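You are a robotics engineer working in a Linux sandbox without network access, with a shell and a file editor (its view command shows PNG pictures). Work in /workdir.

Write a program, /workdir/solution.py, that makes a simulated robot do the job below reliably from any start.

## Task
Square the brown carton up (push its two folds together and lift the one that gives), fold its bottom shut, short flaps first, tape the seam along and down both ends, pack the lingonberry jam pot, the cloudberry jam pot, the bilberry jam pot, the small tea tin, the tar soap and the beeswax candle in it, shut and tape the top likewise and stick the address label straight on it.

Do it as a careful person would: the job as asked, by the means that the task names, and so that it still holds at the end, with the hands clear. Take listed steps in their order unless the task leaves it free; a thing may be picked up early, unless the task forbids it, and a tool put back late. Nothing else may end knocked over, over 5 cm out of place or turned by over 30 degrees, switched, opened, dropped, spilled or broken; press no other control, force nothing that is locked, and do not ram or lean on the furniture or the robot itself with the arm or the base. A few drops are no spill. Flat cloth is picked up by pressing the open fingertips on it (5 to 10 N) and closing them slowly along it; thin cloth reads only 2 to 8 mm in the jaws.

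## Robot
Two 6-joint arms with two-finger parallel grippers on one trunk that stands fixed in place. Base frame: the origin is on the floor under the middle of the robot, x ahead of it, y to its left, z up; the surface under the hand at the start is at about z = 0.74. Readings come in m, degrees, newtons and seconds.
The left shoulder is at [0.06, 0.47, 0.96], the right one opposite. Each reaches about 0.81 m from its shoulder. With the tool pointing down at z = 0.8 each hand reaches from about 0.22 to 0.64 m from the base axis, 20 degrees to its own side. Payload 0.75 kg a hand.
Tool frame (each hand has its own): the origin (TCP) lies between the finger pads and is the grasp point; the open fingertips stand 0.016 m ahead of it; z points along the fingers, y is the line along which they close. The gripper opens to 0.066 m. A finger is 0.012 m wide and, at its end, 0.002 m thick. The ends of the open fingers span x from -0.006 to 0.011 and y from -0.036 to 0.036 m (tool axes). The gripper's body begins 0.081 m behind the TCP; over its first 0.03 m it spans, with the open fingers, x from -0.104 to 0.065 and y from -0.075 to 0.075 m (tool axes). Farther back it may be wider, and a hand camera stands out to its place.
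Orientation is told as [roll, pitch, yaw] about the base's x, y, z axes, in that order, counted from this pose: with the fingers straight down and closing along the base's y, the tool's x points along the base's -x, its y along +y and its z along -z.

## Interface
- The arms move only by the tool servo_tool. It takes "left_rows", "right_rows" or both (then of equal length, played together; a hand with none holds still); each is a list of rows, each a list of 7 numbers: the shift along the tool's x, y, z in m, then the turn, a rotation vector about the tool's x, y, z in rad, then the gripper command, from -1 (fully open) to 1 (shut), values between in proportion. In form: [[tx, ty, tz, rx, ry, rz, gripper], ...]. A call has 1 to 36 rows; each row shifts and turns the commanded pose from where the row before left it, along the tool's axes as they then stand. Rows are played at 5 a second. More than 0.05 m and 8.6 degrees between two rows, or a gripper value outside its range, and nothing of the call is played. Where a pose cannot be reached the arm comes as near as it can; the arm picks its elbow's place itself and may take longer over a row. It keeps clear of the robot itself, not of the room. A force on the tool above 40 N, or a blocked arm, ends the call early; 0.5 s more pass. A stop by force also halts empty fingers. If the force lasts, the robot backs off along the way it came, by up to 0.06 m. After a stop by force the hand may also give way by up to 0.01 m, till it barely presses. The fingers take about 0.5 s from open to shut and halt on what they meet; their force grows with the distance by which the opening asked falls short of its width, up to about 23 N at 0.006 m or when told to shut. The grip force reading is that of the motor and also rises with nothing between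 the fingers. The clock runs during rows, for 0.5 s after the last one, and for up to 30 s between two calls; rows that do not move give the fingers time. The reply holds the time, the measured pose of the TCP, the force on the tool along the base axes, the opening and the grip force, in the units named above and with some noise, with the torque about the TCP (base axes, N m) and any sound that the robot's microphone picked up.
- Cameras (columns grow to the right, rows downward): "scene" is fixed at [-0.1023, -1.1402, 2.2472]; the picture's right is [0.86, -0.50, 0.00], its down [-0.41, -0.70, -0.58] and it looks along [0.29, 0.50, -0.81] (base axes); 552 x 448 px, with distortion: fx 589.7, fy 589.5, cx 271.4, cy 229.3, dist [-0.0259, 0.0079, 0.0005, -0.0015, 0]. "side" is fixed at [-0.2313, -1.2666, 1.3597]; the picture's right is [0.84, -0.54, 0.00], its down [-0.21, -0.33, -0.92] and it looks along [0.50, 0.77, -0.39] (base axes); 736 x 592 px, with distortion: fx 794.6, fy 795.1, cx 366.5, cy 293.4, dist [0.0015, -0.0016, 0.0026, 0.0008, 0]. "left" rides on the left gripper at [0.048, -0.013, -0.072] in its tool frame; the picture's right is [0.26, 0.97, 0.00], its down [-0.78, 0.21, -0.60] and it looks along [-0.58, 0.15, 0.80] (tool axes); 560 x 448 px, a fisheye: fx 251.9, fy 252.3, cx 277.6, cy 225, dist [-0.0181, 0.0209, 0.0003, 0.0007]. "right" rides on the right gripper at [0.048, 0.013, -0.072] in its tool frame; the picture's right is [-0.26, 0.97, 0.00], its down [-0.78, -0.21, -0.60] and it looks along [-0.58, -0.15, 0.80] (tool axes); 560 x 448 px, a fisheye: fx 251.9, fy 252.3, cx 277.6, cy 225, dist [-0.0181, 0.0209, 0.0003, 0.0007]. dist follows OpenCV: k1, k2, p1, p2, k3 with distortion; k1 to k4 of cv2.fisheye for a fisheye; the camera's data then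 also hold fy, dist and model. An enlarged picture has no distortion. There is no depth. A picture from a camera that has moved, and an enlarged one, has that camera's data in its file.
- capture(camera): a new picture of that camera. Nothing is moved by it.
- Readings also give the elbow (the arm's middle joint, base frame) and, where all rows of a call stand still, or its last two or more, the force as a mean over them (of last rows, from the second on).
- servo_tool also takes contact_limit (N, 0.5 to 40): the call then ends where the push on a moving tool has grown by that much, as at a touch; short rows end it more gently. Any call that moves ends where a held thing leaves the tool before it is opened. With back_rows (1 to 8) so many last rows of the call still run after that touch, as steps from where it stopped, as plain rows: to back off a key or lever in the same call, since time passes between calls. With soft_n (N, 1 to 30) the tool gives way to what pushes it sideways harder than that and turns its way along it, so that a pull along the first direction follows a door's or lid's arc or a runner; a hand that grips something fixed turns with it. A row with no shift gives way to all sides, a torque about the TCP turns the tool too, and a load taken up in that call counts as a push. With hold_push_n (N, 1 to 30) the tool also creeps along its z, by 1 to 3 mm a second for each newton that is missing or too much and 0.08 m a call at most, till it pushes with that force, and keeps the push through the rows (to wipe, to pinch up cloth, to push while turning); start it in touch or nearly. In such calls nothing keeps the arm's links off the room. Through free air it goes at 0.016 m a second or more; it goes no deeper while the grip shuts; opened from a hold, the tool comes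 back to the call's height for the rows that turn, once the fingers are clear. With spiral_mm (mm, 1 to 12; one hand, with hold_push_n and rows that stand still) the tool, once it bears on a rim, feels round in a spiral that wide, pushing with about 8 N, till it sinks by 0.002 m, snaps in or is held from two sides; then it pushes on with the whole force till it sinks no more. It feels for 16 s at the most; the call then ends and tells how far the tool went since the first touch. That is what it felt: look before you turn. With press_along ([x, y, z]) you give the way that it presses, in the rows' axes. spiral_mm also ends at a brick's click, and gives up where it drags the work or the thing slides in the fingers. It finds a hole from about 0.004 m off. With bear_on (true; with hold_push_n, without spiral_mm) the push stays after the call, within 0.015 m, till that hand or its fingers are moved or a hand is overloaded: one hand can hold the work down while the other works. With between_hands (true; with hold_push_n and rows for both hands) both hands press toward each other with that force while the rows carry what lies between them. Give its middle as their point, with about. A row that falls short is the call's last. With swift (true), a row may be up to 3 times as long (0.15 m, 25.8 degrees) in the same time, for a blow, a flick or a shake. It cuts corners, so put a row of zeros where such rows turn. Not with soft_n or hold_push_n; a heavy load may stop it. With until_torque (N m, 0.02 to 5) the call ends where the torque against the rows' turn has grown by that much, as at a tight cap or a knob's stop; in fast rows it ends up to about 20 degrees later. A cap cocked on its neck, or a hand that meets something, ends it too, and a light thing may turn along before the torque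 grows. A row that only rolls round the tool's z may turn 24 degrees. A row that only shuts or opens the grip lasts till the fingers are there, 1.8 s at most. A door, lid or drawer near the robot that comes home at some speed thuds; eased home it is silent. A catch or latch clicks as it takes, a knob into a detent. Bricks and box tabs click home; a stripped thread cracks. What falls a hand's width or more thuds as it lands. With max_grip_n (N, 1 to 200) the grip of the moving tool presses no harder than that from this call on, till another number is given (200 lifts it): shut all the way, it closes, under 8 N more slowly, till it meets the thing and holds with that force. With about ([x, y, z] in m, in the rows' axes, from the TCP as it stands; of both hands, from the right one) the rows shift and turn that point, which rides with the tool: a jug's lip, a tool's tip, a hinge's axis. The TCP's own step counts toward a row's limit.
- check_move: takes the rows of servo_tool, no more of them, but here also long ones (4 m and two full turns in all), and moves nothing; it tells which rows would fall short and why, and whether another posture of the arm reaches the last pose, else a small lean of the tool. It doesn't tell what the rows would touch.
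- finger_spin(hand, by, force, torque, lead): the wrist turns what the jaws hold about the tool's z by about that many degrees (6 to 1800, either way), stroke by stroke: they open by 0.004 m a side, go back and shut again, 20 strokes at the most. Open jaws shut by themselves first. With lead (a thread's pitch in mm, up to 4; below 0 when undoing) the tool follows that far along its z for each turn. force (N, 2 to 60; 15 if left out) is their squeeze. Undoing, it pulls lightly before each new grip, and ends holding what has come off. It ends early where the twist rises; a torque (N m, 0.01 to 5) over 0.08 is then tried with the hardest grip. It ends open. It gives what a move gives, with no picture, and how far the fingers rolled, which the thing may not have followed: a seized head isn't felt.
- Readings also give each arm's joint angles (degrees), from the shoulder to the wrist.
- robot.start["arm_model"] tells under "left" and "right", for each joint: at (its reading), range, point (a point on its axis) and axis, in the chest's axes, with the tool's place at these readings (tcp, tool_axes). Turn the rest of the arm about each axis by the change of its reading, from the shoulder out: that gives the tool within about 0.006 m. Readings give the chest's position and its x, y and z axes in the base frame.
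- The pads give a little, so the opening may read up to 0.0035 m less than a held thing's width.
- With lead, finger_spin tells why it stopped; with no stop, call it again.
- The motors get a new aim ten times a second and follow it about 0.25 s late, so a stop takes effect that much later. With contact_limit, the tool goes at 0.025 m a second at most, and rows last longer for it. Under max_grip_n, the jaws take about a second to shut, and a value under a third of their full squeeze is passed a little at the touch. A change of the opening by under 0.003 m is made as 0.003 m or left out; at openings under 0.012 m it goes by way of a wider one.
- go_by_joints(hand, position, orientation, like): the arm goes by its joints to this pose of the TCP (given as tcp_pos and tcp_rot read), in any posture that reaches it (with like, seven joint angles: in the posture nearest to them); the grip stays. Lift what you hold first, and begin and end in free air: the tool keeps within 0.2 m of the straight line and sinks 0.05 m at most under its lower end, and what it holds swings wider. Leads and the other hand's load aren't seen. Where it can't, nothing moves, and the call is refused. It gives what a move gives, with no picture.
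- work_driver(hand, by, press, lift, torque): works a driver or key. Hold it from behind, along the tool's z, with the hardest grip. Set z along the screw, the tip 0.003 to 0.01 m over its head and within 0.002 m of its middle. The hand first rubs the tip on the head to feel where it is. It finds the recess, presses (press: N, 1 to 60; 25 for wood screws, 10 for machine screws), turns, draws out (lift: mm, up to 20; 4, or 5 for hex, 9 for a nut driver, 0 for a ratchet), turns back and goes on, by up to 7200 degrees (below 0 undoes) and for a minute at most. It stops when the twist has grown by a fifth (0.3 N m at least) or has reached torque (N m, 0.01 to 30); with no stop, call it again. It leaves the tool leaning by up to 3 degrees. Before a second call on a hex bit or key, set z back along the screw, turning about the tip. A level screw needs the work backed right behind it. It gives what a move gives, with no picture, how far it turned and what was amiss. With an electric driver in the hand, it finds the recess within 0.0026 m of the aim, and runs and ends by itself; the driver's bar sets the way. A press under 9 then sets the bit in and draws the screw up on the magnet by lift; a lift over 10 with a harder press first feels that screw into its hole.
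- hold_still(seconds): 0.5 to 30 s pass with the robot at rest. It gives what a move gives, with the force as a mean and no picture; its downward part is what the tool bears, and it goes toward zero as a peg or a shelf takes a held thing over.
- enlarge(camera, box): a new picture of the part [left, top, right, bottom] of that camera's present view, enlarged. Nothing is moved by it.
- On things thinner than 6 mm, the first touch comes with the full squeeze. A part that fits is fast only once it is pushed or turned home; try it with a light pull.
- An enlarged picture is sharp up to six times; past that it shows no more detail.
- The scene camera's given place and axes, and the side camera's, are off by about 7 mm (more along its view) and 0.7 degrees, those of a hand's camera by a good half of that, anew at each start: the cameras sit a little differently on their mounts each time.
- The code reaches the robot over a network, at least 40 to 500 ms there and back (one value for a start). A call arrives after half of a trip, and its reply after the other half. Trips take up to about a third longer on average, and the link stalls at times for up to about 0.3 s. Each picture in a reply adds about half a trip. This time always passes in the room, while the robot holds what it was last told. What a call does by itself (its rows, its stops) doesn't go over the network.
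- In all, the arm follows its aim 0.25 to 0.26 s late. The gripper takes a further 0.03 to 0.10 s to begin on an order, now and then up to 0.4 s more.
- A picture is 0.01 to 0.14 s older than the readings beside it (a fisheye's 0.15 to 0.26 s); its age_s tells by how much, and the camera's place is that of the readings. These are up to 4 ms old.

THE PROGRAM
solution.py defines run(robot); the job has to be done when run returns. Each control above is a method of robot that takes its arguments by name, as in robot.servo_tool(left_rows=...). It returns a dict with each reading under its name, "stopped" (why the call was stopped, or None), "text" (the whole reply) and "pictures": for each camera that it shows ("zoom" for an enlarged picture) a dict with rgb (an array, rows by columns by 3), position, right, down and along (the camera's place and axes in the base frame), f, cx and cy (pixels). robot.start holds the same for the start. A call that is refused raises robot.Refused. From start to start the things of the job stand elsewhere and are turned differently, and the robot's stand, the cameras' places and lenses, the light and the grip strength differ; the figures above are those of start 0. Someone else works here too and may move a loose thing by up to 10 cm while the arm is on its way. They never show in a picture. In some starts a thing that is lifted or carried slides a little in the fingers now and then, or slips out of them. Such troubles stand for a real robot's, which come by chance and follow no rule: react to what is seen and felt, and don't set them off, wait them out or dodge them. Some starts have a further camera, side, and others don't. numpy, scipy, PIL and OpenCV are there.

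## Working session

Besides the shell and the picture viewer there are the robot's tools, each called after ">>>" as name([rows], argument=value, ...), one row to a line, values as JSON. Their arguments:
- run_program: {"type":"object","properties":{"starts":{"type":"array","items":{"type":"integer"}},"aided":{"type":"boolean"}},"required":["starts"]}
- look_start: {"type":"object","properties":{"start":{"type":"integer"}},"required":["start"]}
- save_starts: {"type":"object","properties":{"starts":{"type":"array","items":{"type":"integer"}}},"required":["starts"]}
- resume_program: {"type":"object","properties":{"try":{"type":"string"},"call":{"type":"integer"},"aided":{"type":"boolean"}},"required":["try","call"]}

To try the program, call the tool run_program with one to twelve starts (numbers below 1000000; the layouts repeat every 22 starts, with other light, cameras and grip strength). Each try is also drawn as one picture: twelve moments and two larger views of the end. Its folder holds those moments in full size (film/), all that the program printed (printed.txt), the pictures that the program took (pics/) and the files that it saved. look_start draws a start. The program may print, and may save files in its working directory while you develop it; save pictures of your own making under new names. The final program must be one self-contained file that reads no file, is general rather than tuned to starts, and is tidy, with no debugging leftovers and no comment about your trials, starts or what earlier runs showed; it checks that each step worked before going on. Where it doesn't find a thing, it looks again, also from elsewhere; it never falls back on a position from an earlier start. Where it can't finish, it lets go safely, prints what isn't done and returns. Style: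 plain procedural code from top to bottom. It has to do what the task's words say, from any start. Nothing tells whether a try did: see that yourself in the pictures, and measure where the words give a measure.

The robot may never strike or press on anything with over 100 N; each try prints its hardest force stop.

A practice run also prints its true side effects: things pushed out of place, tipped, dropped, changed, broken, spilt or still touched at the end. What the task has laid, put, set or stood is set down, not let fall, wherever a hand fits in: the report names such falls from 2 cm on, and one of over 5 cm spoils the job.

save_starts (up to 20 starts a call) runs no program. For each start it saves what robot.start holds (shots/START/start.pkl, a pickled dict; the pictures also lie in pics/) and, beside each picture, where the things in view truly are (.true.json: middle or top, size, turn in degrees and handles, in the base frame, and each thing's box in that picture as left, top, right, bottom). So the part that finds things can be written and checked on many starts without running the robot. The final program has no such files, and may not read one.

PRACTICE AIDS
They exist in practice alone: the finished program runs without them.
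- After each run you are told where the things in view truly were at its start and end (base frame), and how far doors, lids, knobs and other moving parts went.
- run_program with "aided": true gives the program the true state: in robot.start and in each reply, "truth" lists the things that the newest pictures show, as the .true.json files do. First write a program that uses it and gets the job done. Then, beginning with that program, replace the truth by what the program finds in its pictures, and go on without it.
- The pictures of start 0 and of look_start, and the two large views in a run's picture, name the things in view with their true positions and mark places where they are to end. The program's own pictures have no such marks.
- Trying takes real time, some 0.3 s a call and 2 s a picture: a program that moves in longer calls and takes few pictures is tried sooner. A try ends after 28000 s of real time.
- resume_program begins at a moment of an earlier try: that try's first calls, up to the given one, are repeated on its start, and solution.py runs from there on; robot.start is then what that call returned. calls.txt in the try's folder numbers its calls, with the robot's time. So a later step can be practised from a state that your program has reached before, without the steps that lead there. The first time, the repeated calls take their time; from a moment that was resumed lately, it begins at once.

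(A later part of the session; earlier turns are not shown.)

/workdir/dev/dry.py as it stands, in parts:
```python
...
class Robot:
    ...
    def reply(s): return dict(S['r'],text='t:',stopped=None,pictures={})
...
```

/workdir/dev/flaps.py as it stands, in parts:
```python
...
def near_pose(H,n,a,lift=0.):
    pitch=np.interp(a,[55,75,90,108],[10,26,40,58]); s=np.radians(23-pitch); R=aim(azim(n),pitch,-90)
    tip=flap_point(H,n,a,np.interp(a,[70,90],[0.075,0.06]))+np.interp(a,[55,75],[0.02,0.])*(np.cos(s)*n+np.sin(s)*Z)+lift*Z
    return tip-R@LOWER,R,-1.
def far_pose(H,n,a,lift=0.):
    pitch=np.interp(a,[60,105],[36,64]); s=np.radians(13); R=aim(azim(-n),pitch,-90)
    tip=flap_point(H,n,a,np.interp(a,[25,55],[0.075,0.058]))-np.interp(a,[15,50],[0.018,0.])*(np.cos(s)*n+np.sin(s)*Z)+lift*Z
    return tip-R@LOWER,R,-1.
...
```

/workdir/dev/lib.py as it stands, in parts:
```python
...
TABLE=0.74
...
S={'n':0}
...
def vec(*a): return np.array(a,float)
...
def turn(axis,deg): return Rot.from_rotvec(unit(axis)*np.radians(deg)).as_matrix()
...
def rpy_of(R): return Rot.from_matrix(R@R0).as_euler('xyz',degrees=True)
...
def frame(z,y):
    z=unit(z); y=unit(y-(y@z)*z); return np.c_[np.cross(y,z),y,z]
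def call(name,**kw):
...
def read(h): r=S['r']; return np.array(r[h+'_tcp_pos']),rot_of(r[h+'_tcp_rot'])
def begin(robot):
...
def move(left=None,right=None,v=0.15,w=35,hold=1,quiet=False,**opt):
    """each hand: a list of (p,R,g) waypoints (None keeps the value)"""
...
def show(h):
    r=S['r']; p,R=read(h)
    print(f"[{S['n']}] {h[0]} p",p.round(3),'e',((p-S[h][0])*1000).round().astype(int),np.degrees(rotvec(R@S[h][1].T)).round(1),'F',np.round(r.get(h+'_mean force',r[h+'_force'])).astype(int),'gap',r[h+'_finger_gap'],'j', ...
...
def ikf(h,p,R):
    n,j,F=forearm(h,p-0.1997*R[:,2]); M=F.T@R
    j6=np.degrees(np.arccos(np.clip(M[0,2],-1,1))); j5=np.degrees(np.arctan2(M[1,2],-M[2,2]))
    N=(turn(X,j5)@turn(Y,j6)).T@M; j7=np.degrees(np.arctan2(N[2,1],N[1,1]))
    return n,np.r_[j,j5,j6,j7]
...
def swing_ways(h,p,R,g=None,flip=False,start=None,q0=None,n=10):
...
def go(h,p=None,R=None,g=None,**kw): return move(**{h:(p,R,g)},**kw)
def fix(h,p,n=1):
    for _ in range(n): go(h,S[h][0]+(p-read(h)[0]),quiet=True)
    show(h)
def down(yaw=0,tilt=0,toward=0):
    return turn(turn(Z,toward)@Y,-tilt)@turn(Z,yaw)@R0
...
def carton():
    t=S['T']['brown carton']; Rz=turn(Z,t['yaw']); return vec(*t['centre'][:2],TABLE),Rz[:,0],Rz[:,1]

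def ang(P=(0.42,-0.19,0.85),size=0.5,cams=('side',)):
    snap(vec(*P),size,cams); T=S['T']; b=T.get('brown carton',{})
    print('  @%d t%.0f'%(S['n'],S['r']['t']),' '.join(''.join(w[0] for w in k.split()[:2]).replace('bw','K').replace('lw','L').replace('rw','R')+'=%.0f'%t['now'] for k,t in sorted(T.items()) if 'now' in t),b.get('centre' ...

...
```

```bash
cd /workdir && cat dev/flaps.py dev/coll.py dev/t3.py dev/build.py dev/dry.py dev/last.sh dev/e_stand.py dev/e_short.py dev/e_overfold.py
```

```text
def azim(v): return float(np.degrees(np.arctan2(v[1],v[0])))
def aim(az,pitch,roll):
    """roll 0: fisheye down, +90: fisheye to the right of the pointing direction, 180: fisheye up"""
    return down(az,90-pitch,az)@turn(Z,-roll)
def flap_point(H,n,a,r):
    t=np.radians(a); return H+r*(np.cos(t)*Z+np.sin(t)*n)+0.002*np.sin(t)*(np.sin(t)*Z-np.cos(t)*n)
LOWER=vec(0.002,-0.036,0.016); UPPER=vec(0.002,0.035,0.016); UNDER=vec(-0.004,0,0.016)
def near_pose(H,n,a,lift=0.):
    pitch=np.interp(a,[55,75,90,108],[10,26,40,58]); s=np.radians(23-pitch); R=aim(azim(n),pitch,-90)
    tip=flap_point(H,n,a,np.interp(a,[70,90],[0.075,0.06]))+np.interp(a,[55,75],[0.02,0.])*(np.cos(s)*n+np.sin(s)*Z)+lift*Z
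    return tip-R@LOWER,R,-1.
def far_pose(H,n,a,lift=0.):
    pitch=np.interp(a,[60,105],[36,64]); s=np.radians(13); R=aim(azim(-n),pitch,-90)
    tip=flap_point(H,n,a,np.interp(a,[25,55],[0.075,0.058]))-np.interp(a,[15,50],[0.018,0.])*(np.cos(s)*n+np.sin(s)*Z)+lift*Z
    return tip-R@LOWER,R,-1.
def hold_pose(M,e,h):
    """M: middle of the short flaps' level; h: height of the upper fingertip"""
    R=aim(azim(e),np.interp(h,[0.003,0.04],[73,58]),-90)
    return M+np.interp(h,[0.003,0.04],[0.049,0.058])*e+h*Z-R@UPPER,R,-1.
def long_pose(H,n,a,az,lift=0.,r=0.055):
    d=turn(Z,az)@X; pitch=np.interp(a,[55,90],[8,30]); s=np.radians(20-pitch); R=aim(az,pitch,180)
    tip=flap_point(H,n,a,np.interp(a,[70,90],[0.075,r]))+np.interp(a,[55,75],[0.02,0.])/(d@n)*(np.cos(s)*d+np.sin(s)*Z)+lift*Z
    return tip-R@UNDER,R,1.
def both_pose(M,f,h,over=0.022,az=None):
    """left finger laid over both long flaps; M on the seam"""
    R=aim(azim(-f) if az is None else az,np.interp(h,[0,0.04],[24,20]),180); return M-(over+0.35*max(0,min(h,0.05)))*f+h*Z-R@UNDER,R,1.
import numpy as np
def blk(x0,x1,y0,y1,z0,z1,s=.005):
    g=np.stack(np.meshgrid(*[np.linspace(a,b,max(2,int(abs(b-a)/s)+1)) for a,b in((x0,x1),(y0,y1),(z0,z1))],indexing='ij'),-1)
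    m=np.ones(g.shape[:3],bool); m[1:-1,1:-1,1:-1]=False; return g[m]
def parts(gap,h='right'):
    f=[]
    for z in np.arange(.016,-.069,-.004):
        x0,x1,y0,y1=[np.interp(-z,[-.016,.047,.068],v) for v in([-.004,-.025,-.02],[.008,.028,.02],[0,.005,.006],[.003,.029,.027])]
        for s in(1,-1): f.append(blk(x0,x1,s*(gap/2+y0),s*(gap/2+y1),z,z))
    f=np.vstack(f); c=.013 if h=='right' else -.013
    return dict(tip=f[f[:,2]>0],finger=f[f[:,2]<=0],rail=blk(-.035,.027,-.075,.075,-.068,-.1),cube=blk(.04,.064,c-.01,c+.01,-.066,-.088),
      dummy=np.vstack([blk(-.112,-.085,-.023,.023,-.095,-.125),blk(-.085,-.04,-.023,.023,-.11,-.135)]),body=np.vstack([blk(-.04,.014,-.025,.025,-.1,-.135),blk(-.024,.024,-.024,.024,-.135,-.23)]))
def panel(o,u,v,lu,lv,t=.002): return (o,np.c_[u,v,np.cross(u,v)],np.array([lu,lv,t]))
def box(c,e,zt,ang):
    Z=np.array([0,0,1.]); f=np.cross(Z,e); P={}
    for k,n,d,w,dz in(('near',e,.107,.0715,-.004),('far',-e,.107,.0715,-.004),('left',-f,.0765,.105,0),('right',f,.0765,.105,0)):
        H=np.array([c[0],c[1],zt+dz])-d*n; a=np.radians(ang.get(k,0)); u=np.cos(a)*Z+np.sin(a)*n; v=np.cross(Z,n)
        P[k]=panel(H+.0375*u,u,v,.0375,w); P[k+'W']=panel(H-.085*Z,Z,v,.085,w+.003)
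    return P
def dist(X,p):
    d=np.abs((X-p[0])@p[1])-p[2]; return (np.linalg.norm(np.maximum(d,0),axis=1)+np.minimum(d.max(1),0)).min()
def cloud(pose,h):
    p,R,g=pose; return {k:X@R.T+p for k,X in parts((1-g)/2*.066,h).items()}
def report(pose,h,P,lim=.012):
    return ' '.join(f'{k}-{n}:{d*1000:.0f}' for k,X in cloud(pose,h).items() for n,q in P.items() for d in[dist(X,q)] if d<lim)
def hands(a,b):
    from scipy.spatial import cKDTree
    A,B=cloud(a,'left'),cloud(b,'right'); return min((round(cKDTree(X).query(Y)[0].min(),3),k,n) for k,X in A.items() for n,Y in B.items())
RESUME=None
exec(open('/workdir/dev/lib.py').read()); exec(open('/workdir/dev/flaps.py').read())
import sys; sys.path.insert(0,'/workdir/dev'); import coll
c=vec(0.40,-0.15,TABLE); e=turn(Z,-18)@X; f=np.cross(Z,e); zt=TABLE+0.172
Hn,Hf=c-0.107*e+0.168*Z,c+0.107*e+0.168*Z; Hl,Hr=c+0.0765*f+0.172*Z,c-0.0765*f+0.172*Z
print('near')
for a in (0,30,55,75,90,105):
    w=near_pose(Hn-0.015*f,e,a); print(a,ik('right',*w[:2]),coll.report(w,'right',coll.box(c,e,zt,dict(near=a))))
print('far')
for a in (0,15,30,45,60,75,90,105):
    w=far_pose(Hf-0.015*f,-e,a); print(a,ik('right',*w[:2]),coll.report(w,'right',coll.box(c,e,zt,dict(far=a,near=55))))
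print('hold')
for h in (0.06,0.04,0.03,0.02,0.01,0.003):
    w=hold_pose(c+0.168*Z-0.025*f,e,h); an=[min(a for a in range(50,130) if min(coll.dist(X,coll.box(c,e,zt,{k:a})[k]) for X in coll.cloud(w,'right').values())>0) for k in('near','far')]
    print(h,an,ik('right',*w[:2]),coll.report(w,'right',coll.box(c,e,zt,dict(near=an[0],far=an[1]))),coll.cloud(w,'right')['tip'][:,2].min()-TABLE-.168)
print('left long')
for a in (0,20,30,40,50):
    v=long_pose(Hl-0.06*e,-f,a,-98); B=coll.box(c,e,zt,dict(far=90,near=90,left=a)); print(a,ik('left',*v[:2]),coll.report(v,'left',B),'|',coll.report(w,'right',B),coll.hands(v,w))
for a in (0,50,70,90):
    v=long_pose(Hl-0.03*e,-f,90,-98); w=long_pose(Hr+0.04*e,f,a,80);B=coll.box(c,e,zt,dict(far=95,near=95,left=90,right=a)); print(a,ik('left',*v[:2]),ik('right',*w[:2]),coll.report(v,'left',B),'|',coll.report(w,'right',B),coll.hands(v,w))
for h in (0.05,0.02,0.002):
    v=both_pose(c+0.172*Z+0.0*e,f,h,az=-92); a=np.degrees(np.arccos(h/0.075)); print(h,ik('left',*v[:2]),coll.report(v,'left',coll.box(c,e,zt,dict(far=95,near=95,left=a,right=a))))
import sys,pickle,glob
exp=sys.argv[1]; res=None
if len(sys.argv)>2:
    d=glob.glob(f'/workdir/runs/{sys.argv[2]}*')[0]; n=int(sys.argv[3])
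    f=open(glob.glob(d+'/**/state.pk',recursive=True)[0],'rb')
    while True:
        try: S=pickle.load(f)
        except EOFError: break
        if S['n']==n: res=pickle.dumps(S)
    assert res; print(d)
open('/workdir/solution.py','w').write(f'RESUME={res!r}\n'+open('/workdir/dev/lib.py').read()+'\n'+open(exp).read())
# dry run of solution.py with an ideal robot (no physics): catches code errors and joint limits
import sys,os,numpy as np,tempfile
src=open('/workdir/solution.py').read(); os.chdir(tempfile.mkdtemp()); G={}; exec(src,G); S=G['S']
class Robot:
    class Refused(Exception): pass
    def __init__(s):
        s.start=None
        if not G['RESUME']:
            import pickle; sys.path.insert(0,'/workdir/dev'); import geo
            s.start=pickle.load(open(f'/workdir/shots/{sys.argv[1]}/start.pkl','rb')); s.start['truth']=list(geo.truth(sys.argv[1]).values())
    def reply(s): return dict(S['r'],text='t:',stopped=None,pictures={})
    def servo_tool(s,left_rows=None,right_rows=None,**k):
        r=s.reply()
        for h,rows in (('left',left_rows),('right',right_rows)):
            if rows:
                p,R=S[h][:2]; q=G['joints_now'](h)
                for w in rows:
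                    assert np.linalg.norm(w[:3])<=0.0501 and np.degrees(np.linalg.norm(w[3:6]))<=8.61 and abs(w[6])<=1
                    p=p+R@w[:3]; R=R@G['Rot'].from_rotvec(w[3:6]).as_matrix(); q=G['joints_near'](h,p,R,q)[1]
                r[h+'_tcp_pos']=p; r[h+'_tcp_rot']=G['rpy_of'](R); r[h+'_joint angles']=np.insert(q*(np.array([-1,1,1,-1,1,-1]) if h=='left' else 1),2,0)
        return r
    def __getattr__(s,n): return lambda **k: s.reply()
if len(sys.argv)<3 and os.environ.get('V') is None:
    G['show']=lambda h:None; G['ang']=lambda *a,**k:None
try: G['run'](Robot()); print('dry ok',S['n'])
except SystemExit: print('dry ABORT at',S['n']); import traceback; print([f'{f.name}:{f.line[:90]}' for f in traceback.extract_tb(sys.exc_info()[2]) if f.line][1:]); print([(f.name,f.lineno) for f in traceback.extract_tb(sys.exc_info()[2])][1:])
#!/bin/bash
# montage of my pictures of the newest run: last.sh cols scale [pattern]
d=$(ls -d /workdir/runs/* | tail -1); python3 /workdir/dev/mont.py /workdir/v/a.png $1 $2 $(ls $d/p[0-9]*${3}*.png); echo $d
def run(robot):
    begin(robot)
    O,ex,ey=carton()
    K=O+0.155*Z+0.008*ex
    R=frame(ey,-Z)
    p=K-0.052*ey
    c=vec(0.40,-0.17,TABLE)
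    Rd=frame(-Z,-X); q=c+vec(0.077,0,0.175)
    p0=S['right'][0]
    w=[(p0+0.06*Z,)]+swing_ways('right',p-0.12*ey+0.07*Z,R,start=(p0+0.06*Z,S['right'][1]))+[(p-0.11*ey,R)]
    print([x[0].round(2).tolist() for x in w])
    track('right',w+[(p,),(p+0.1*Z,),(q+0.08*Z,Rd),(q,)])
    move(right=w,v=0.12); fix('right',p-0.11*ey)
    e=S['right'][0]-(p-0.11*ey)
    go('right',p+e,v=0.08)
    go('right',g=1.,hold=5); ang()
    move(right=[(p+0.1*Z,),(q+0.08*Z,Rd)],v=0.08,w=25); ang()
    go('right',q-0.004*Z,v=0.04); ang()
    go('right',g=-0.2,hold=4); go('right',q+0.12*Z); ang()
    print(S['T']['brown carton'],[ (k,t['pivot'],t['axis']) for k,t in S['T'].items() if 'pivot' in t])
def fold(H,n,a,lift=0.,g=0.,r=0.06,pitch=None):
    t=np.radians(a); d=np.degrees(np.arctan2(n[1],n[0]))
    pit=np.interp(a,[55,90,110],[8,32,45]) if pitch is None else pitch
    R=down(d+180,90-pit,d); u=np.cos(t)*Z+np.sin(t)*n; m=np.sin(t)*Z-np.cos(t)*n
    over=np.interp(a,[55,75],[0.018,0.]); rr=np.interp(a,[70,90],[0.075,r]); s=np.radians(21-pit)
    tip=H+rr*u+over*(np.cos(s)*n+np.sin(s)*Z)+0.002*np.sin(t)*m+lift*Z
    return tip-0.016*R[:,2]+0.006*R[:,0],R,g
def run(robot):
    begin(robot)
    c=vec(0.402,-0.114,TABLE); ex=turn(Z,-85)@X; P=c+0.17*Z
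    Hs={'left':(c-0.107*ex+0.168*Z,ex),'right':(c+0.107*ex+0.168*Z,-ex)}
    def both(ws,**k): return move(**{h:[fold(*Hs[h],*w) for w in ws] for h in HANDS},**k)
    go('left',S['left'][0]+0.22*Z+0.05*Y)
    move(**{h:swing_ways(h,*fold(*Hs[h],0,0.05)) for h in HANDS},v=0.2,w=40)
    both([(0,0.015)]); ang(P)
    both([(a,-0.007) for a in (0,10,20,30)],v=0.03); ang(P)
    both([(a,-0.007) for a in (40,50,60)],v=0.04); ang(P)
    both([(a,-0.007) for a in (70,80,90,95)],v=0.04); ang(P)
    for k in range(3):
        both([(80,0),(60,0),(45,0.02)],v=0.06,quiet=True); ang(P)
        both([(60,-0.007),(75,-0.007),(95,-0.007)],v=0.06,quiet=True); ang(P)
        if k==1: call('hold_still',seconds=30)
    both([(80,0),(60,0),(45,0.02)],v=0.06); ang(P)
def run(robot):
    begin(robot)
    O,ex,ey=carton(); az=np.degrees(np.arctan2(ex[1],ex[0]))
    def ang(pic=True):
        snap(O+0.07*Z,0.45,['side']); print(S['r']['t'],{k:t['now'] for k,t in S['T'].items() if 'now' in t and 'wall' in k},S['T']['brown carton'].get('centre'),S['T']['brown carton']['yaw'],S['T']['brown carton'].get('tilt'))
    B=O+0.105*ex+0.002*Z
    def vb(th,pre=0.,off=0*Z):
        t=np.radians(th); r=np.cos(t)*ex+np.sin(t)*Z
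        C=B+(0.15-pre)*r+0.003*Z+0.001*ex
        R=down(az+180,-np.interp(th,[30,70,90,125,150],[0,15,38,38,25]),az+180)
        return C+0.009*R[:,0]+off,R,-1.
    for a in (35,90,120,150): print(ik('right',*vb(a)[:2]))
    move(right=[vb(32,0,0.04*ex+0.05*Z),vb(32,0,0.02*ex)],v=0.1)
    move(right=[vb(a,0.003) for a in range(35,86,5)],v=0.06); show('left'); ang()
    move(right=[vb(90,0.010),vb(94,0.016)],v=0.06); show('left'); ang()
    go('left',S['left'][0]-0.15*ex+0.06*Z,v=0.1); ang()
    move(right=[vb(a,0.014) for a in range(95,121,5)],v=0.06); ang()
    move(right=[vb(a,0.010) for a in range(125,151,5)],v=0.06,hold=10); ang()
    move(right=[vb(a,0.002) for a in range(145,80,-10)]+[vb(85,0,0.02*Z+0.02*ex),vb(70,0,0.03*Z+0.05*ex)],v=0.06); ang()
```

```bash
cd /workdir && sed -i 's/pitch,-90)/pitch,90)/; s/\[73,58\]),-90)/[73,58]),90)/; s/LOWER=vec(0.002,-0.036,0.016); UPPER=vec(0.002,0.035,0.016)/LOWER=vec(0.002,0.036,0.016); UPPER=vec(0.002,-0.035,0.016)/' dev/flaps.py && sed -i "s#open('/workdir/dev/lib.py').read()+'\\\\n'#open('/workdir/dev/lib.py').read()+'\\\\n'+open('/workdir/dev/flaps.py').read()+'\\\\n'#" dev/build.py && tail -1 dev/build.py && sed -i 's/-0.015\*f/+0.008*f/g; s/-0.025\*f/-0.0*f/; s/Hl-0.06\*e/Hl+0.07*e/' dev/t3.py && python3 dev/t3.py
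```

```text
open('/workdir/solution.py','w').write(f'RESUME={res!r}\n'+open('/workdir/dev/lib.py').read()+'\n'+open('/workdir/dev/flaps.py').read()+'\n'+open(exp).read())
near
0 (0.437, [81, 22, 99, -77, 93, 32]) tip-near:5 finger-near:-0
30 (0.43, [76, 22, 101, -79, 88, 33]) tip-near:5 finger-near:0
55 (0.425, [73, 24, 102, -81, 85, 36]) tip-near:7 finger-near:0
75 (0.43, [71, 22, 101, -68, 76, 29]) tip-near:-0 finger-near:5
90 (0.437, [67, 20, 99, -55, 68, 20]) tip-near:0 finger-near:5
105 (0.447, [61, 20, 96, -39, 63, 7]) tip-near:-0 finger-near:5
far
0 (0.495, [47, 23, 82, -57, 61, -2]) tip-far:3 finger-far:0
15 (0.487, [49, 22, 84, -57, 62, 0]) tip-far:3 finger-far:-0
30 (0.476, [52, 21, 88, -58, 63, 4]) tip-far:-1 finger-far:3
45 (0.466, [54, 21, 91, -59, 63, 8]) tip-far:-1 finger-far:3
60 (0.459, [55, 21, 93, -60, 63, 11]) tip-far:-1 finger-far:1 rail-near:11
75 (0.468, [52, 22, 90, -49, 61, 3]) tip-far:-0 finger-far:2 rail-near:11
90 (0.479, [49, 24, 87, -38, 60, -6]) tip-far:0 finger-far:9
105 (0.492, [45, 26, 83, -26, 61, -16]) tip-far:-0
hold
0.06 [50, 50] (0.467, [53, 18, 90, -34, 65, -6]) tip-far:11 finger-near:6 0.022375732239442364
0.04 [70, 55] (0.46, [53, 19, 92, -35, 62, -4]) tip-far:1 finger-near:0 finger-far:9 0.0023757322394424574
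0.03 [75, 64] (0.463, [52, 20, 92, -30, 62, -7]) tip-far:1 finger-near:1 finger-far:11 -0.0032733237368987866
0.02 [83, 73] (0.466, [51, 21, 91, -25, 62, -10]) tip-far:0 finger-near:1 -0.008755866465306433
0.01 [88, 83] (0.469, [50, 21, 90, -21, 63, -14]) tip-near:9 tip-far:0 finger-near:1 -0.014094503139718911
0.003 [93, 90] (0.471, [49, 22, 89, -18, 63, -16]) tip-near:5 tip-far:0 finger-near:1 -0.017758391035314264
left long
0 (0.596, [-40, 63, 31, -83, 58, -90]) tip-left:4 finger-left:0 | tip-near:8 tip-far:0 finger-near:-1 (np.float64(0.008), 'rail', 'dummy')
20 (0.606, [-42, 72, 14, -78, 57, -100]) tip-left:4 finger-left:-0 | tip-near:8 tip-far:0 finger-near:-1 rail-left:12 (np.float64(0.001), 'rail', 'dummy')
30 (0.61, [-43, 73, 13, -78, 56, -100]) tip-left:5 finger-left:0 | tip-near:8 tip-far:0 finger-near:-1 finger-left:11 rail-left:0 (np.float64(0.001), 'rail', 'dummy')
40 (0.614, [-44, 73, 13, -78, 55, -100]) tip-left:5 finger-left:-0 | tip-near:8 tip-far:0 finger-near:-1 finger-left:1 rail-left:-2 (np.float64(0.001), 'rail', 'dummy')
50 (0.617, [-44, 74, 13, -78, 54, -99]) tip-left:6 finger-left:0 | tip-near:8 tip-far:0 finger-near:-1 finger-left:-2 rail-left:-1 (np.float64(0.0), 'rail', 'dummy')
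0 (0.537, [-50, 45, 66, -68, 44, -90]) (0.33, [8, 11, 125, 98, 72, 44]) tip-near:10 tip-left:0 finger-left:3 | tip-right:5 finger-right:0 (np.float64(0.116), 'finger', 'tip')
50 (0.537, [-50, 45, 66, -68, 44, -90]) (0.354, [16, 19, 120, 105, 67, 40]) tip-near:10 tip-left:0 finger-left:3 | tip-right:6 finger-right:0 (np.float64(0.068), 'finger', 'tip')
70 (0.537, [-50, 45, 66, -68, 44, -90]) (0.36, [17, 18, 118, 97, 59, 46]) tip-near:10 tip-left:0 finger-left:3 | tip-right:0 finger-right:3 (np.float64(0.065), 'finger', 'tip')
90 (0.537, [-50, 45, 66, -68, 44, -90]) (0.361, [17, 16, 118, 84, 51, 56]) tip-near:10 tip-left:0 finger-left:3 | tip-far:10 tip-right:0 finger-right:3 (np.float64(0.07), 'tip', 'tip')
0.05 (0.572, [-54, 52, 50, -72, 38, -97]) tip-right:1 finger-left:0 finger-right:-0 rail-left:1 dummy-left:7 dummy-leftW:6
0.02 (0.565, [-53, 52, 54, -74, 37, -93]) tip-right:2 finger-left:0 finger-right:-0 rail-left:9
0.002 (0.562, [-53, 53, 55, -73, 37, -92]) tip-left:10 tip-right:-1 finger-left:0 finger-right:-0 rail-near:10 rail-left:5 rail-leftW:8
```

View /workdir/start0/pics/000_side.png

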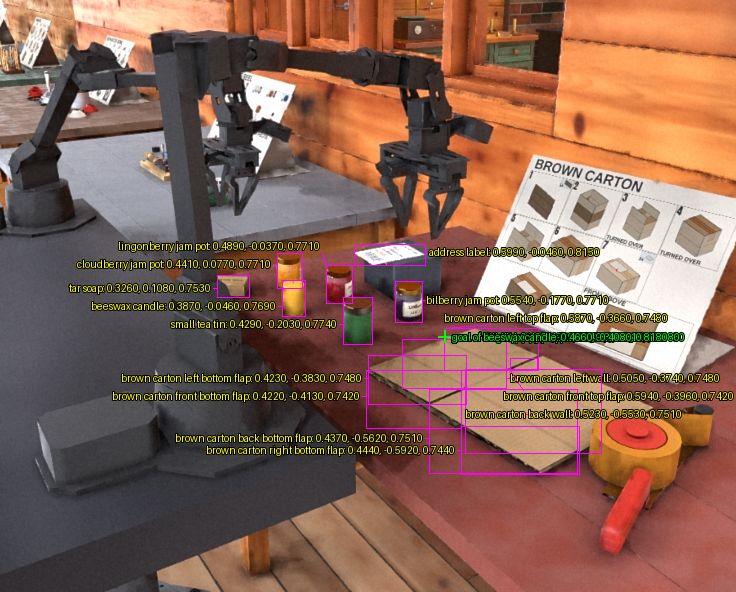

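```bash
cd /workdir && sed -i 's/pitch,90)/pitch,-90)/; s/\[73,58\]),90)/[73,58]),-90)/; s/LOWER=vec(0.002,0.036,0.016); UPPER=vec(0.002,-0.035,0.016)/LOWER=vec(0.002,-0.036,0.016); UPPER=vec(0.002,0.035,0.016)/' dev/flaps.py && cat >> dev/flaps.py <<'EOF'
def jump(h,p,R,flip=False):
    q=ikf(h,p,R)[1]
    if flip: q[3:]=q[3]-180*np.sign(q[3]),-q[4],q[5]-180*np.sign(q[5])
    like=np.insert(q*(vec(-1,1,1,-1,1,-1) if h=='left' else 1),2,0)
    S[h][:2]=p,R
    r=call('go_by_joints',hand=h,position=[float(x) for x in p],orientation=[float(x) for x in rpy_of(R)],like=[float(x) for x in like]); show(h)
    print('  jump',like.round(),r['stopped'],[l for l in r['text'].split('\n') if not l.startswith(('t:','left_','right_','chest','left joints allow','right joints allow','stops so far'))])
EOF
python3 - <<'EOF'
s=open('/workdir/dev/dry.py').read()
s=s.replace("    def __getattr__","""    def go_by_joints(s,hand,position,orientation,like):
        r=s.reply(); r[hand+'_tcp_pos']=position; r[hand+'_tcp_rot']=orientation; r[hand+'_joint angles']=like; return r
    def __getattr__""")
open('/workdir/dev/dry.py','w').write(s)
EOF
cat > dev/e.py <<'EOF'
def run(robot):
    begin(robot)
    O,ex,ey=carton()
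    K=O+0.155*Z+0.008*ex
    R=frame(ey,-Z)
    p=K-0.052*ey
    c=vec(0.40,-0.15,TABLE); e=turn(Z,-18)@X; f=np.cross(Z,e)
    Rd=frame(-Z,-f); q=c+0.077*f+0.175*Z
    p0=S['right'][0]
    w=[(p0+0.06*Z,)]+swing_ways('right',p-0.12*ey+0.07*Z,R,start=(p0+0.06*Z,S['right'][1]))+[(p-0.11*ey,R)]
    move(right=w,v=0.12); fix('right',p-0.11*ey)
    d=S['right'][0]-(p-0.11*ey)
    go('right',p+d,v=0.08)
    go('right',g=1.,hold=5)
    move(right=[(p+0.1*Z,),(q+0.08*Z,Rd)],v=0.08,w=25)
    go('right',q-0.004*Z,v=0.04)
    go('right',g=-0.2,hold=4); go('right',q+0.12*Z); ang(c+0.15*Z,cams=('side','scene'))
    print(S['T']['brown carton'],[ (k,t['pivot'],t['axis']) for k,t in S['T'].items() if 'pivot' in t and 'bottom' in k])
    Hn=c-0.107*e+0.168*Z
    P,R,g=near_pose(Hn-0.015*f,e,0,0.06)
    jump('right',P,R,True); ang(c+0.15*Z,cams=('side','scene'))
    go('right',g=-1.)
EOF
python3 dev/build.py dev/e.py 018 81 && python3 dev/dry.py
```

```text
/workdir/runs/018_start11
   BAD track right reach 0.559..0.602 min [  47   39   23    0   83 -114] max [  47   45   56    0  110 -114]
dry ABORT at 88
[]
[('run', 225), ('go', 125), ('move', 43), ('track', 164)]
```

>>> resume_program(try="018_start11", call=81, aided=true)

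```text
start 11: the program ran to its end; ended at 152 s after 7 calls; force stops 1, the hardest at 45 N; side effects: parcel back bottom is still touched; picture: runs/035_start11/film.png
truly, at the start (base frame, m): brown carton middle [0.463, -0.125, 0.742], turned -96.0 degrees; lingonberry jam pot middle [0.582, 0.04, 0.771], turned -177.0 degrees; brown carton inside top [0.422, -0.121, 0.818], turned -96.0 degrees; cloudberry jam pot middle [0.36, 0.078, 0.771], turned 178.0 degrees; bilberry jam pot middle [0.352, 0.171, 0.771], turned 70.0 degrees; small tea tin middle [0.45, 0.185, 0.774], turned -1.0 degrees; tar soap middle [0.494, 0.282, 0.753], turned -86.0 degrees; beeswax candle middle [0.452, 0.042, 0.769], turned -46.0 degrees; address label middle [0.625, 0.159, 0.815], turned -93.0 degrees; brown carton left bottom flap middle [0.384, -0.087, 0.748], turned to 0.0 degrees (shut 90.0, open 0.0); brown carton front bottom flap middle [0.378, -0.117, 0.742], turned to 0.0 degrees (shut 90.0, open 0.0); brown carton left wall middle [0.466, -0.095, 0.748], turned to 2.0 degrees (shut 90.0, open 0.0); brown carton back bottom flap middle [0.363, -0.266, 0.751], turned to 0.0 degrees (shut 90.0, open 0.0); brown carton right bottom flap middle [0.364, -0.296, 0.744], turned to -0.0 degrees (shut 90.0, open 0.0); brown carton back wall middle [0.449, -0.274, 0.751], turned to 178.0 degrees (shut 90.0, open 0.0); brown carton right wall middle [0.446, -0.304, 0.744], turned to 2.0 degrees (shut 90.0, open 0.0)
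truly, at the end (base frame, m): brown carton middle [0.358, -0.223, 0.864], turned -18.0 degrees; lingonberry jam pot middle [0.592, 0.039, 0.771], turned 179.0 degrees; brown carton inside top [0.382, -0.15, 0.906], turned -18.0 degrees; cloudberry jam pot middle [0.418, 0.371, 0.771], turned 176.0 degrees; bilberry jam pot middle [0.352, 0.171, 0.771], turned 70.0 degrees; small tea tin middle [0.45, 0.185, 0.774], turned -1.0 degrees; tar soap middle [0.494, 0.282, 0.753], turned -86.0 degrees; beeswax candle middle [0.331, 0.297, 0.769], turned -47.0 degrees; address label middle [0.625, 0.159, 0.815], turned -93.0 degrees; brown carton back bottom flap middle [0.425, -0.085, 0.95], turned to 0.0 degrees (shut 90.0, open 0.0); brown carton back wall middle [0.425, -0.085, 0.864], turned to 97.6 degrees (shut 90.0, open 0.0); brown carton right bottom flap middle [0.493, -0.188, 0.946], turned to -0.0 degrees (shut 90.0, open 0.0); brown carton right wall middle [0.493, -0.188, 0.864], turned to 82.4 degrees (shut 90.0, open 0.0); brown carton back top flap middle [0.425, -0.085, 0.778], turned to 0.8 degrees (shut 90.0, open 0.0); brown carton left bottom flap middle [0.29, -0.12, 0.946], turned to 0.0 degrees (shut 90.0, open 0.0); brown carton left wall middle [0.29, -0.12, 0.864], turned to 82.4 degrees (shut 90.0, open 0.0)
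truly, parts that move: brown carton left bottom flap turns from 90 (shut) to 0 (open) degrees: 0 at the start, 0 to 0 on the way, 0 at the end; brown carton front bottom flap turns from 90 (shut) to 0 (open) degrees: 0 at the start, 0 to 1.2 on the way, 1.2 at the end; brown carton left wall turns from 90 (shut) to 0 (open) degrees: 2 at the start, 2 to 134.5 on the way, 82.4 at the end; brown carton back bottom flap turns from 90 (shut) to 0 (open) degrees: 0 at the start, 0 to 0 on the way, 0 at the end; brown carton right bottom flap turns from 90 (shut) to 0 (open) degrees: -0 at the start, -0 to -0 on the way, -0 at the end; brown carton back wall turns from 90 (shut) to 0 (open) degrees: 178 at the start, 45.5 to 178 on the way, 97.6 at the end; brown carton right wall turns from 90 (shut) to 0 (open) degrees: 2 at the start, 2 to 134.5 on the way, 82.4 at the end; brown carton left top flap turns from 90 (shut) to 0 (open) degrees: 0 at the start, 0 to 0.1 on the way, 0.1 at the end
[82] r p [ 0.282 -0.215  0.896] e [ 1 -1  1] [-0.2 -0.8  0.2] F [-2 -4  5] gap 0.066 j [ 85  31 137 -91  91  78]
[83] r p [ 0.282 -0.214  0.895] e [ 2 -1  1] [-0.  -0.7  0.1] F [ 0 -4  6] gap 0.066 j [ 85  31 136 -91  91  78]
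[84] r p [ 0.388 -0.221  0.897] e [-1 -1  3] [ 0.2 -0.5  0.1] F [-3 -4  3] gap 0.066 j [  64   32  132 -112   84   75]
[85] r p [ 0.389 -0.22   0.897] e [-1  0  3] [ 0.1 -0.5  0.1] F [-2 -4  4] gap 0.0025 j [  64   32  132 -112   84   75]
[86] r p [ 0.42  -0.076  0.994] e [-4  1 -1] [-0.3 -0.3  0.2] F [-6 -6 -3] gap 0.0025 j [  48   39   43    0   98 -115]
[87] r p [ 0.424 -0.076  0.915] e [1 0 4] [ 0.1 -0.6  0.1] F [ 9 10 10] gap 0.0025 j [  47   40   58    0   82 -115]
[88] r p [ 0.424 -0.076  0.915] e [0 1 4] [ 0.2 -0.6  0.1] F [1 1 1] gap 0.0394 j [  47   40   58    0   82 -115]
   BAD track right reach 0.559..0.602 min [  47   39   23    0   83 -114] max [  47   45   56    0  110 -114]
```

```bash
cd /workdir && cat > dev/e.py <<'EOF'
def run(robot):
    begin(robot)
    c=vec(0.392,-0.154,TABLE); e=turn(Z,-18)@X; f=np.cross(Z,e); P=c+0.15*Z
    go('right',S['right'][0]+0.105*Z-0.003*f); ang(P,cams=('side','scene'))
    print([ (k,t['pivot'],t['axis']) for k,t in S['T'].items() if 'pivot' in t and 'bottom' in k])
    Hn=c-0.107*e+0.168*Z
    p,R,g=near_pose(Hn-0.015*f,e,0,0.06)
    go('right',c+0.34*Z-0.05*e-0.05*f,down(-18,30,-18),-1.)
    jump('right',p+0.02*Z,R,True); ang(P,cams=('side','scene'))
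EOF
python3 dev/build.py dev/e.py 035 88 && python3 dev/dry.py
```

```text
/workdir/runs/035_start11
[('back bottom flap', [0.425, -0.085, 0.912], [0.95, -0.31, 0.0]), ('right bottom flap', [0.493, -0.188, 0.908], [-0.44, -0.9, 0.0]), ('left bottom flap', [0.29, -0.12, 0.908], [0.44, 0.9, 0.0])]
   BAD track right reach 0.464..0.593 min [  47    0   34  -29   83 -278] max [  61   41   91   -2  111 -129]
dry ABORT at 89
[]
[('run', 216), ('go', 125), ('move', 43), ('track', 164)]
```

>>> resume_program(try="035_start11", call=88, aided=true)

```text
start 11: the program ran to its end; ended at 154 s after 3 calls; force stops 0; side effects: none; picture: runs/036_start11/film.png
truly, at the start (base frame, m): brown carton middle [0.463, -0.125, 0.742], turned -96.0 degrees; lingonberry jam pot middle [0.582, 0.04, 0.771], turned -177.0 degrees; brown carton inside top [0.422, -0.121, 0.818], turned -96.0 degrees; cloudberry jam pot middle [0.36, 0.078, 0.771], turned 178.0 degrees; bilberry jam pot middle [0.352, 0.171, 0.771], turned 70.0 degrees; small tea tin middle [0.45, 0.185, 0.774], turned -1.0 degrees; tar soap middle [0.494, 0.282, 0.753], turned -86.0 degrees; beeswax candle middle [0.452, 0.042, 0.769], turned -46.0 degrees; address label middle [0.625, 0.159, 0.815], turned -93.0 degrees; brown carton left bottom flap middle [0.384, -0.087, 0.748], turned to 0.0 degrees (shut 90.0, open 0.0); brown carton front bottom flap middle [0.378, -0.117, 0.742], turned to 0.0 degrees (shut 90.0, open 0.0); brown carton left wall middle [0.466, -0.095, 0.748], turned to 2.0 degrees (shut 90.0, open 0.0); brown carton back bottom flap middle [0.363, -0.266, 0.751], turned to 0.0 degrees (shut 90.0, open 0.0); brown carton right bottom flap middle [0.364,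 -0.296, 0.744], turned to -0.0 degrees (shut 90.0, open 0.0); brown carton back wall middle [0.449, -0.274, 0.751], turned to 178.0 degrees (shut 90.0, open 0.0); brown carton right wall middle [0.446, -0.304, 0.744], turned to 2.0 degrees (shut 90.0, open 0.0)
truly, at the end (base frame, m): brown carton middle [0.358, -0.223, 0.864], turned -18.0 degrees; lingonberry jam pot middle [0.592, 0.039, 0.771], turned 179.0 degrees; brown carton inside top [0.382, -0.15, 0.906], turned -18.0 degrees; cloudberry jam pot middle [0.418, 0.371, 0.771], turned 176.0 degrees; bilberry jam pot middle [0.352, 0.171, 0.771], turned 70.0 degrees; small tea tin middle [0.45, 0.185, 0.774], turned -1.0 degrees; tar soap middle [0.494, 0.282, 0.753], turned -86.0 degrees; beeswax candle middle [0.331, 0.297, 0.769], turned -47.0 degrees; address label middle [0.625, 0.159, 0.815], turned -93.0 degrees; brown carton back bottom flap middle [0.425, -0.085, 0.95], turned to 0.0 degrees (shut 90.0, open 0.0); brown carton right bottom flap middle [0.493, -0.188, 0.946], turned to -0.0 degrees (shut 90.0, open 0.0); brown carton back top flap middle [0.425, -0.085, 0.778], turned to 0.8 degrees (shut 90.0, open 0.0); brown carton back wall middle [0.425, -0.085, 0.864], turned to 97.6 degrees (shut 90.0, open 0.0); brown carton left bottom flap middle [0.29, -0.12, 0.946], turned to 0.0 degrees (shut 90.0, open 0.0); brown carton front bottom flap middle [0.359, -0.223, 0.95], turned to 1.1 degrees (shut 90.0, open 0.0); brown carton right wall middle [0.493, -0.188, 0.864], turned to 82.4 degrees (shut 90.0, open 0.0)
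truly, parts that move: brown carton left bottom flap turns from 90 (shut) to 0 (open) degrees: 0 at the start, 0 to 0 on the way, 0 at the end; brown carton front bottom flap turns from 90 (shut) to 0 (open) degrees: 0 at the start, 0 to 1.2 on the way, 1.1 at the end; brown carton left wall turns from 90 (shut) to 0 (open) degrees: 2 at the start, 2 to 86.9 on the way, 82.4 at the end; brown carton back bottom flap turns from 90 (shut) to 0 (open) degrees: 0 at the start, 0 to 0 on the way, 0 at the end; brown carton right bottom flap turns from 90 (shut) to 0 (open) degrees: -0 at the start, -0 to -0 on the way, -0 at the end; brown carton back wall turns from 90 (shut) to 0 (open) degrees: 178 at the start, 93.1 to 178 on the way, 97.6 at the end; brown carton right wall turns from 90 (shut) to 0 (open) degrees: 2 at the start, 2 to 86.9 on the way, 82.4 at the end; brown carton right top flap turns from 90 (shut) to 0 (open) degrees: -0.1 at the start, -0.1 to -0.1 on the way, -0.1 at the end
[89] r p [ 0.42  -0.081  1.013] e [-3 -1 -3] [-0.2 -0.3  0.1] F [-11 -11  -6] gap 0.0394 j [  47   39   40    0  101 -115]
  @91 t153 bb=0 bt=1 K=98 fb=1 lb=0 rb=-0 R=82 [0.358, -0.223, 0.864] -18.0 90
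[('back bottom flap', [0.425, -0.085, 0.912], [0.95, -0.31, 0.0]), ('right bottom flap', [0.493, -0.188, 0.908], [-0.44, -0.9, 0.0]), ('left bottom flap', [0.29, -0.12, 0.908], [0.44, 0.9, 0.0]), ('front bottom flap', [0.358, -0.223, 0.912], [-0.95, 0.31, 0.0])]
   BAD track right reach 0.464..0.593 min [  47    0   34  -29   83 -278] max [  61   41   91   -2  111 -129]
```

```bash
cd /workdir && cat > dev/e.py <<'EOF'
def run(robot):
    begin(robot)
    c=vec(0.392,-0.154,TABLE); e=turn(Z,-18)@X; f=np.cross(Z,e); P=c+0.15*Z
    Hn=c-0.107*e+0.168*Z; Hf=c+0.107*e+0.168*Z
    go('right',vec(0.36,-0.18,1.07),None,-1.)
    p,R,g=near_pose(Hn-0.015*f,e,0,0.06)
    jump('right',p+0.04*Z,R,True); ang(P,cams=('side','scene'))
    def near(ws,**k): move(right=[near_pose(Hn-0.015*f,e,*w) for w in ws],**k)
    def far(ws,**k): move(right=[far_pose(Hf-0.015*f,-e,*w) for w in ws],**k)
    near([(0,0.015)]); ang(P)
    near([(a,-0.007) for a in (0,10,20,30)],v=0.03); ang(P)
    near([(a,-0.007) for a in (40,50,60)],v=0.04); ang(P)
    near([(a,-0.007) for a in (70,80,90,100)],v=0.04); ang(P)
    near([(80,0),(60,0.005),(55,0.06)],v=0.06); ang(P)
    far([(0,0.04),(0,0.015)]); ang(P)
    far([(a,-0.007) for a in (0,10,20,30)],v=0.03); ang(P)
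    far([(a,-0.007) for a in (40,50,60)],v=0.04); ang(P)
    far([(a,-0.007) for a in (70,80,90,100)],v=0.04); ang(P)
    far([(80,0),(60,0.005),(55,0.03)],v=0.06); ang(P)
EOF
python3 dev/build.py dev/e.py 036 91 && python3 dev/dry.py
```

```text
/workdir/runs/036_start11
  jump [ 83.   9.   0.  98. 103. -98.  19.] None []
dry ok 103
```

>>> resume_program(try="036_start11", call=91, aided=true)

```text
start 11: the program ran to its end; ended at 186 s after 24 calls; force stops 0; side effects: none; picture: runs/037_start11/film.png
truly, at the start (base frame, m): brown carton middle [0.463, -0.125, 0.742], turned -96.0 degrees; lingonberry jam pot middle [0.582, 0.04, 0.771], turned -177.0 degrees; brown carton inside top [0.422, -0.121, 0.818], turned -96.0 degrees; cloudberry jam pot middle [0.36, 0.078, 0.771], turned 178.0 degrees; bilberry jam pot middle [0.352, 0.171, 0.771], turned 70.0 degrees; small tea tin middle [0.45, 0.185, 0.774], turned -1.0 degrees; tar soap middle [0.494, 0.282, 0.753], turned -86.0 degrees; beeswax candle middle [0.452, 0.042, 0.769], turned -46.0 degrees; address label middle [0.625, 0.159, 0.815], turned -93.0 degrees; brown carton left bottom flap middle [0.384, -0.087, 0.748], turned to 0.0 degrees (shut 90.0, open 0.0); brown carton front bottom flap middle [0.378, -0.117, 0.742], turned to 0.0 degrees (shut 90.0, open 0.0); brown carton left wall middle [0.466, -0.095, 0.748], turned to 2.0 degrees (shut 90.0, open 0.0); brown carton back bottom flap middle [0.363, -0.266, 0.751], turned to 0.0 degrees (shut 90.0, open 0.0); brown carton right bottom flap middle [0.364, -0.296, 0.744], turned to -0.0 degrees (shut 90.0, open 0.0); brown carton back wall middle [0.449, -0.274, 0.751], turned to 178.0 degrees (shut 90.0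, open 0.0); brown carton right wall middle [0.446, -0.304, 0.744], turned to 2.0 degrees (shut 90.0, open 0.0)
truly, at the end (base frame, m): brown carton middle [0.33, -0.224, 0.864], turned -24.0 degrees; lingonberry jam pot middle [0.592, 0.039, 0.771], turned 179.0 degrees; brown carton inside top [0.361, -0.154, 0.906], turned -24.0 degrees; cloudberry jam pot middle [0.418, 0.371, 0.771], turned 176.0 degrees; bilberry jam pot middle [0.352, 0.171, 0.771], turned 70.0 degrees; small tea tin middle [0.45, 0.185, 0.774], turned -1.0 degrees; tar soap middle [0.494, 0.282, 0.753], turned -86.0 degrees; beeswax candle middle [0.331, 0.297, 0.769], turned -47.0 degrees; address label middle [0.625, 0.159, 0.815], turned -93.0 degrees; brown carton right bottom flap middle [0.429, -0.183, 0.926], turned to 62.6 degrees (shut 90.0, open 0.0); brown carton back bottom flap middle [0.395, -0.084, 0.95], turned to 0.0 degrees (shut 90.0, open 0.0); brown carton right wall middle [0.46, -0.198, 0.864], turned to 89.0 degrees (shut 90.0, open 0.0); brown carton front bottom flap middle [0.329, -0.225, 0.95], turned to -1.5 degrees (shut 90.0, open 0.0); brown carton back top flap middle [0.394, -0.085, 0.778], turned to 1.0 degrees (shut 90.0, open 0.0); brown carton back wall middle [0.395, -0.084, 0.864], turned to 91.0 degrees (shut 90.0, open 0.0); brown carton left bottom flap middle [0.293, -0.123, 0.931], turned to 53.9 degrees (shut 90.0, open 0.0)
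truly, parts that move: brown carton left bottom flap turns from 90 (shut) to 0 (open) degrees: 0 at the start, 0 to 104.7 on the way, 53.9 at the end; brown carton front bottom flap turns from 90 (shut) to 0 (open) degrees: 0 at the start, -2.2 to 1.1 on the way, -1.5 at the end; brown carton left wall turns from 90 (shut) to 0 (open) degrees: 2 at the start, 2 to 88.4 on the way, 88.4 at the end; brown carton back bottom flap turns from 90 (shut) to 0 (open) degrees: 0 at the start, 0 to 0 on the way, 0 at the end; brown carton right bottom flap turns from 90 (shut) to 0 (open) degrees: -0 at the start, -0 to 122.2 on the way, 62.6 at the end; brown carton back wall turns from 90 (shut) to 0 (open) degrees: 178 at the start, 89.4 to 178 on the way, 91 at the end; brown carton right wall turns from 90 (shut) to 0 (open) degrees: 2 at the start, 2 to 90.6 on the way, 89 at the end; brown carton back top flap turns from 90 (shut) to 0 (open) degrees: 0.8 at the start, -0.5 to 5 on the way, 1 at the end
[92] r p [ 0.358 -0.179  1.064] e [-2  1 -6] [-0.8  0.4  0. ] F [9 9 3] gap 0.0654 j [  44   12   74    0   95 -118]
[93] r p [ 0.297 -0.137  1.115] e [  2   3 -11] [-1.5  0.7  0.1] F [ 2  8 -1] gap 0.0654 j [ 83  10  98 103 -97  18]
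  jump [ 83.   9.   0.  98. 103. -98.  19.] None []
  @95 t160 bb=0 bt=1 K=98 fb=1 lb=0 lt=0 L=82 [0.358, -0.223, 0.864] -18.0 90
[96] r p [ 0.295 -0.144  1.039] e [ 1 -3 -2] [-0.1  0.3 -0.3] F [0 1 3] gap 0.0654 j [ 83  15 107 105 -94  33]
  @97 t161 bb=0 bt=1 K=98 fb=1 lb=0 L=82 rb=-0 [0.358, -0.223, 0.864] -18.0 90
[98] r p [ 0.332 -0.154  1.016] e [ 3 -3  7] [-0.7 -0.5 -0.4] F [ 1  0 12] gap 0.0639 j [ 77  18 109 101 -89  37]
  @99 t165 bb=0 bt=5 K=97 fb=-2 lb=36 L=83 rb=-0 [0.357, -0.217, 0.866] -19.0 90
[100] r p [ 0.355 -0.162  0.982] e [ 2 -3  1] [-0.3 -0.4 -0.4] F [1 0 5] gap 0.0648 j [ 73  20 111 101 -82  40]
  @101 t167 bb=0 bt=3 K=93 fb=-2 lb=68 L=87 rb=-0 [0.355, -0.224, 0.864] -22.0 90
[102] r p [ 0.355 -0.164  0.916] e [ -3  -4 -12] [-2.2  0.6  0. ] F [ 0  1 -2] gap 0.0654 j [ 64  16 107 133 -62  15]
  @103 t169 bb=0 K=93 fb=-2 lb=105 L=87 rb=-0 R=87 [0.33, -0.22, 0.864] -23.0 90
[104] r p [ 0.353 -0.16   1.039] e [  1  -1 -16] [-1.6  1.1 -0.5] F [ 1  0 -5] gap 0.0654 j [ 74  15 107 100 -87  30]
  @105 t173 bb=0 bt=1 K=92 fb=-2 lb=54 L=88 rb=-0 [0.332, -0.218, 0.864] -24.0 90
[106] r p [ 0.513 -0.211  1.028] e [ 0  0 -4] [-0.1  0.6 -0.5] F [1 1 3] gap 0.0654 j [ 46  17  89 123 -60  -2]
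  @107 t175 bb=0 bt=1 K=92 fb=-2 lt=0 rb=-0 R=88 [0.332, -0.218, 0.864] -24.0 90
[108] r p [ 0.472 -0.194  0.996] e [ 0  4 -4] [ 0.5  0.  -0.2] F [5 8 6] gap 0.0648 j [ 52  16  97 120 -60   9]
  @109 t179 bb=0 bt=-0 K=92 fb=-2 lb=54 rb=36 R=88 [0.332, -0.219, 0.864] -24.0 90
[110] r p [ 0.448 -0.189  0.971] e [-1  1  1] [ 0.5 -0.1 -0.5] F [0 2 6] gap 0.0651 j [ 55  16 102 118 -61  16]
  @111 t181 bb=0 bt=-0 K=90 fb=-2 lb=54 rb=63 R=90 [0.33, -0.222, 0.864] -25.0 90
[112] r p [ 0.455 -0.192  0.926] e [-1  1  2] [-0.1 -0.5  0.4] F [-5 -4  8] gap 0.0648 j [ 46  20  95 148 -56 -11]
  @113 t183 bb=0 bt=0 K=89 fb=-2 rb=122 rt=-0 R=91 [0.33, -0.222, 0.864] -25.0 90
[114] r p [ 0.45  -0.191  0.993] e [ -2   0 -18] [-1.7  1.5  0.2] F [ 1  2 -6] gap 0.0654 j [ 54  15  99 121 -63   8]
  @115 t186 bb=0 bt=1 K=91 fb=-2 lb=54 rb=63 R=89 [0.33, -0.224, 0.864] -24.0 90
```

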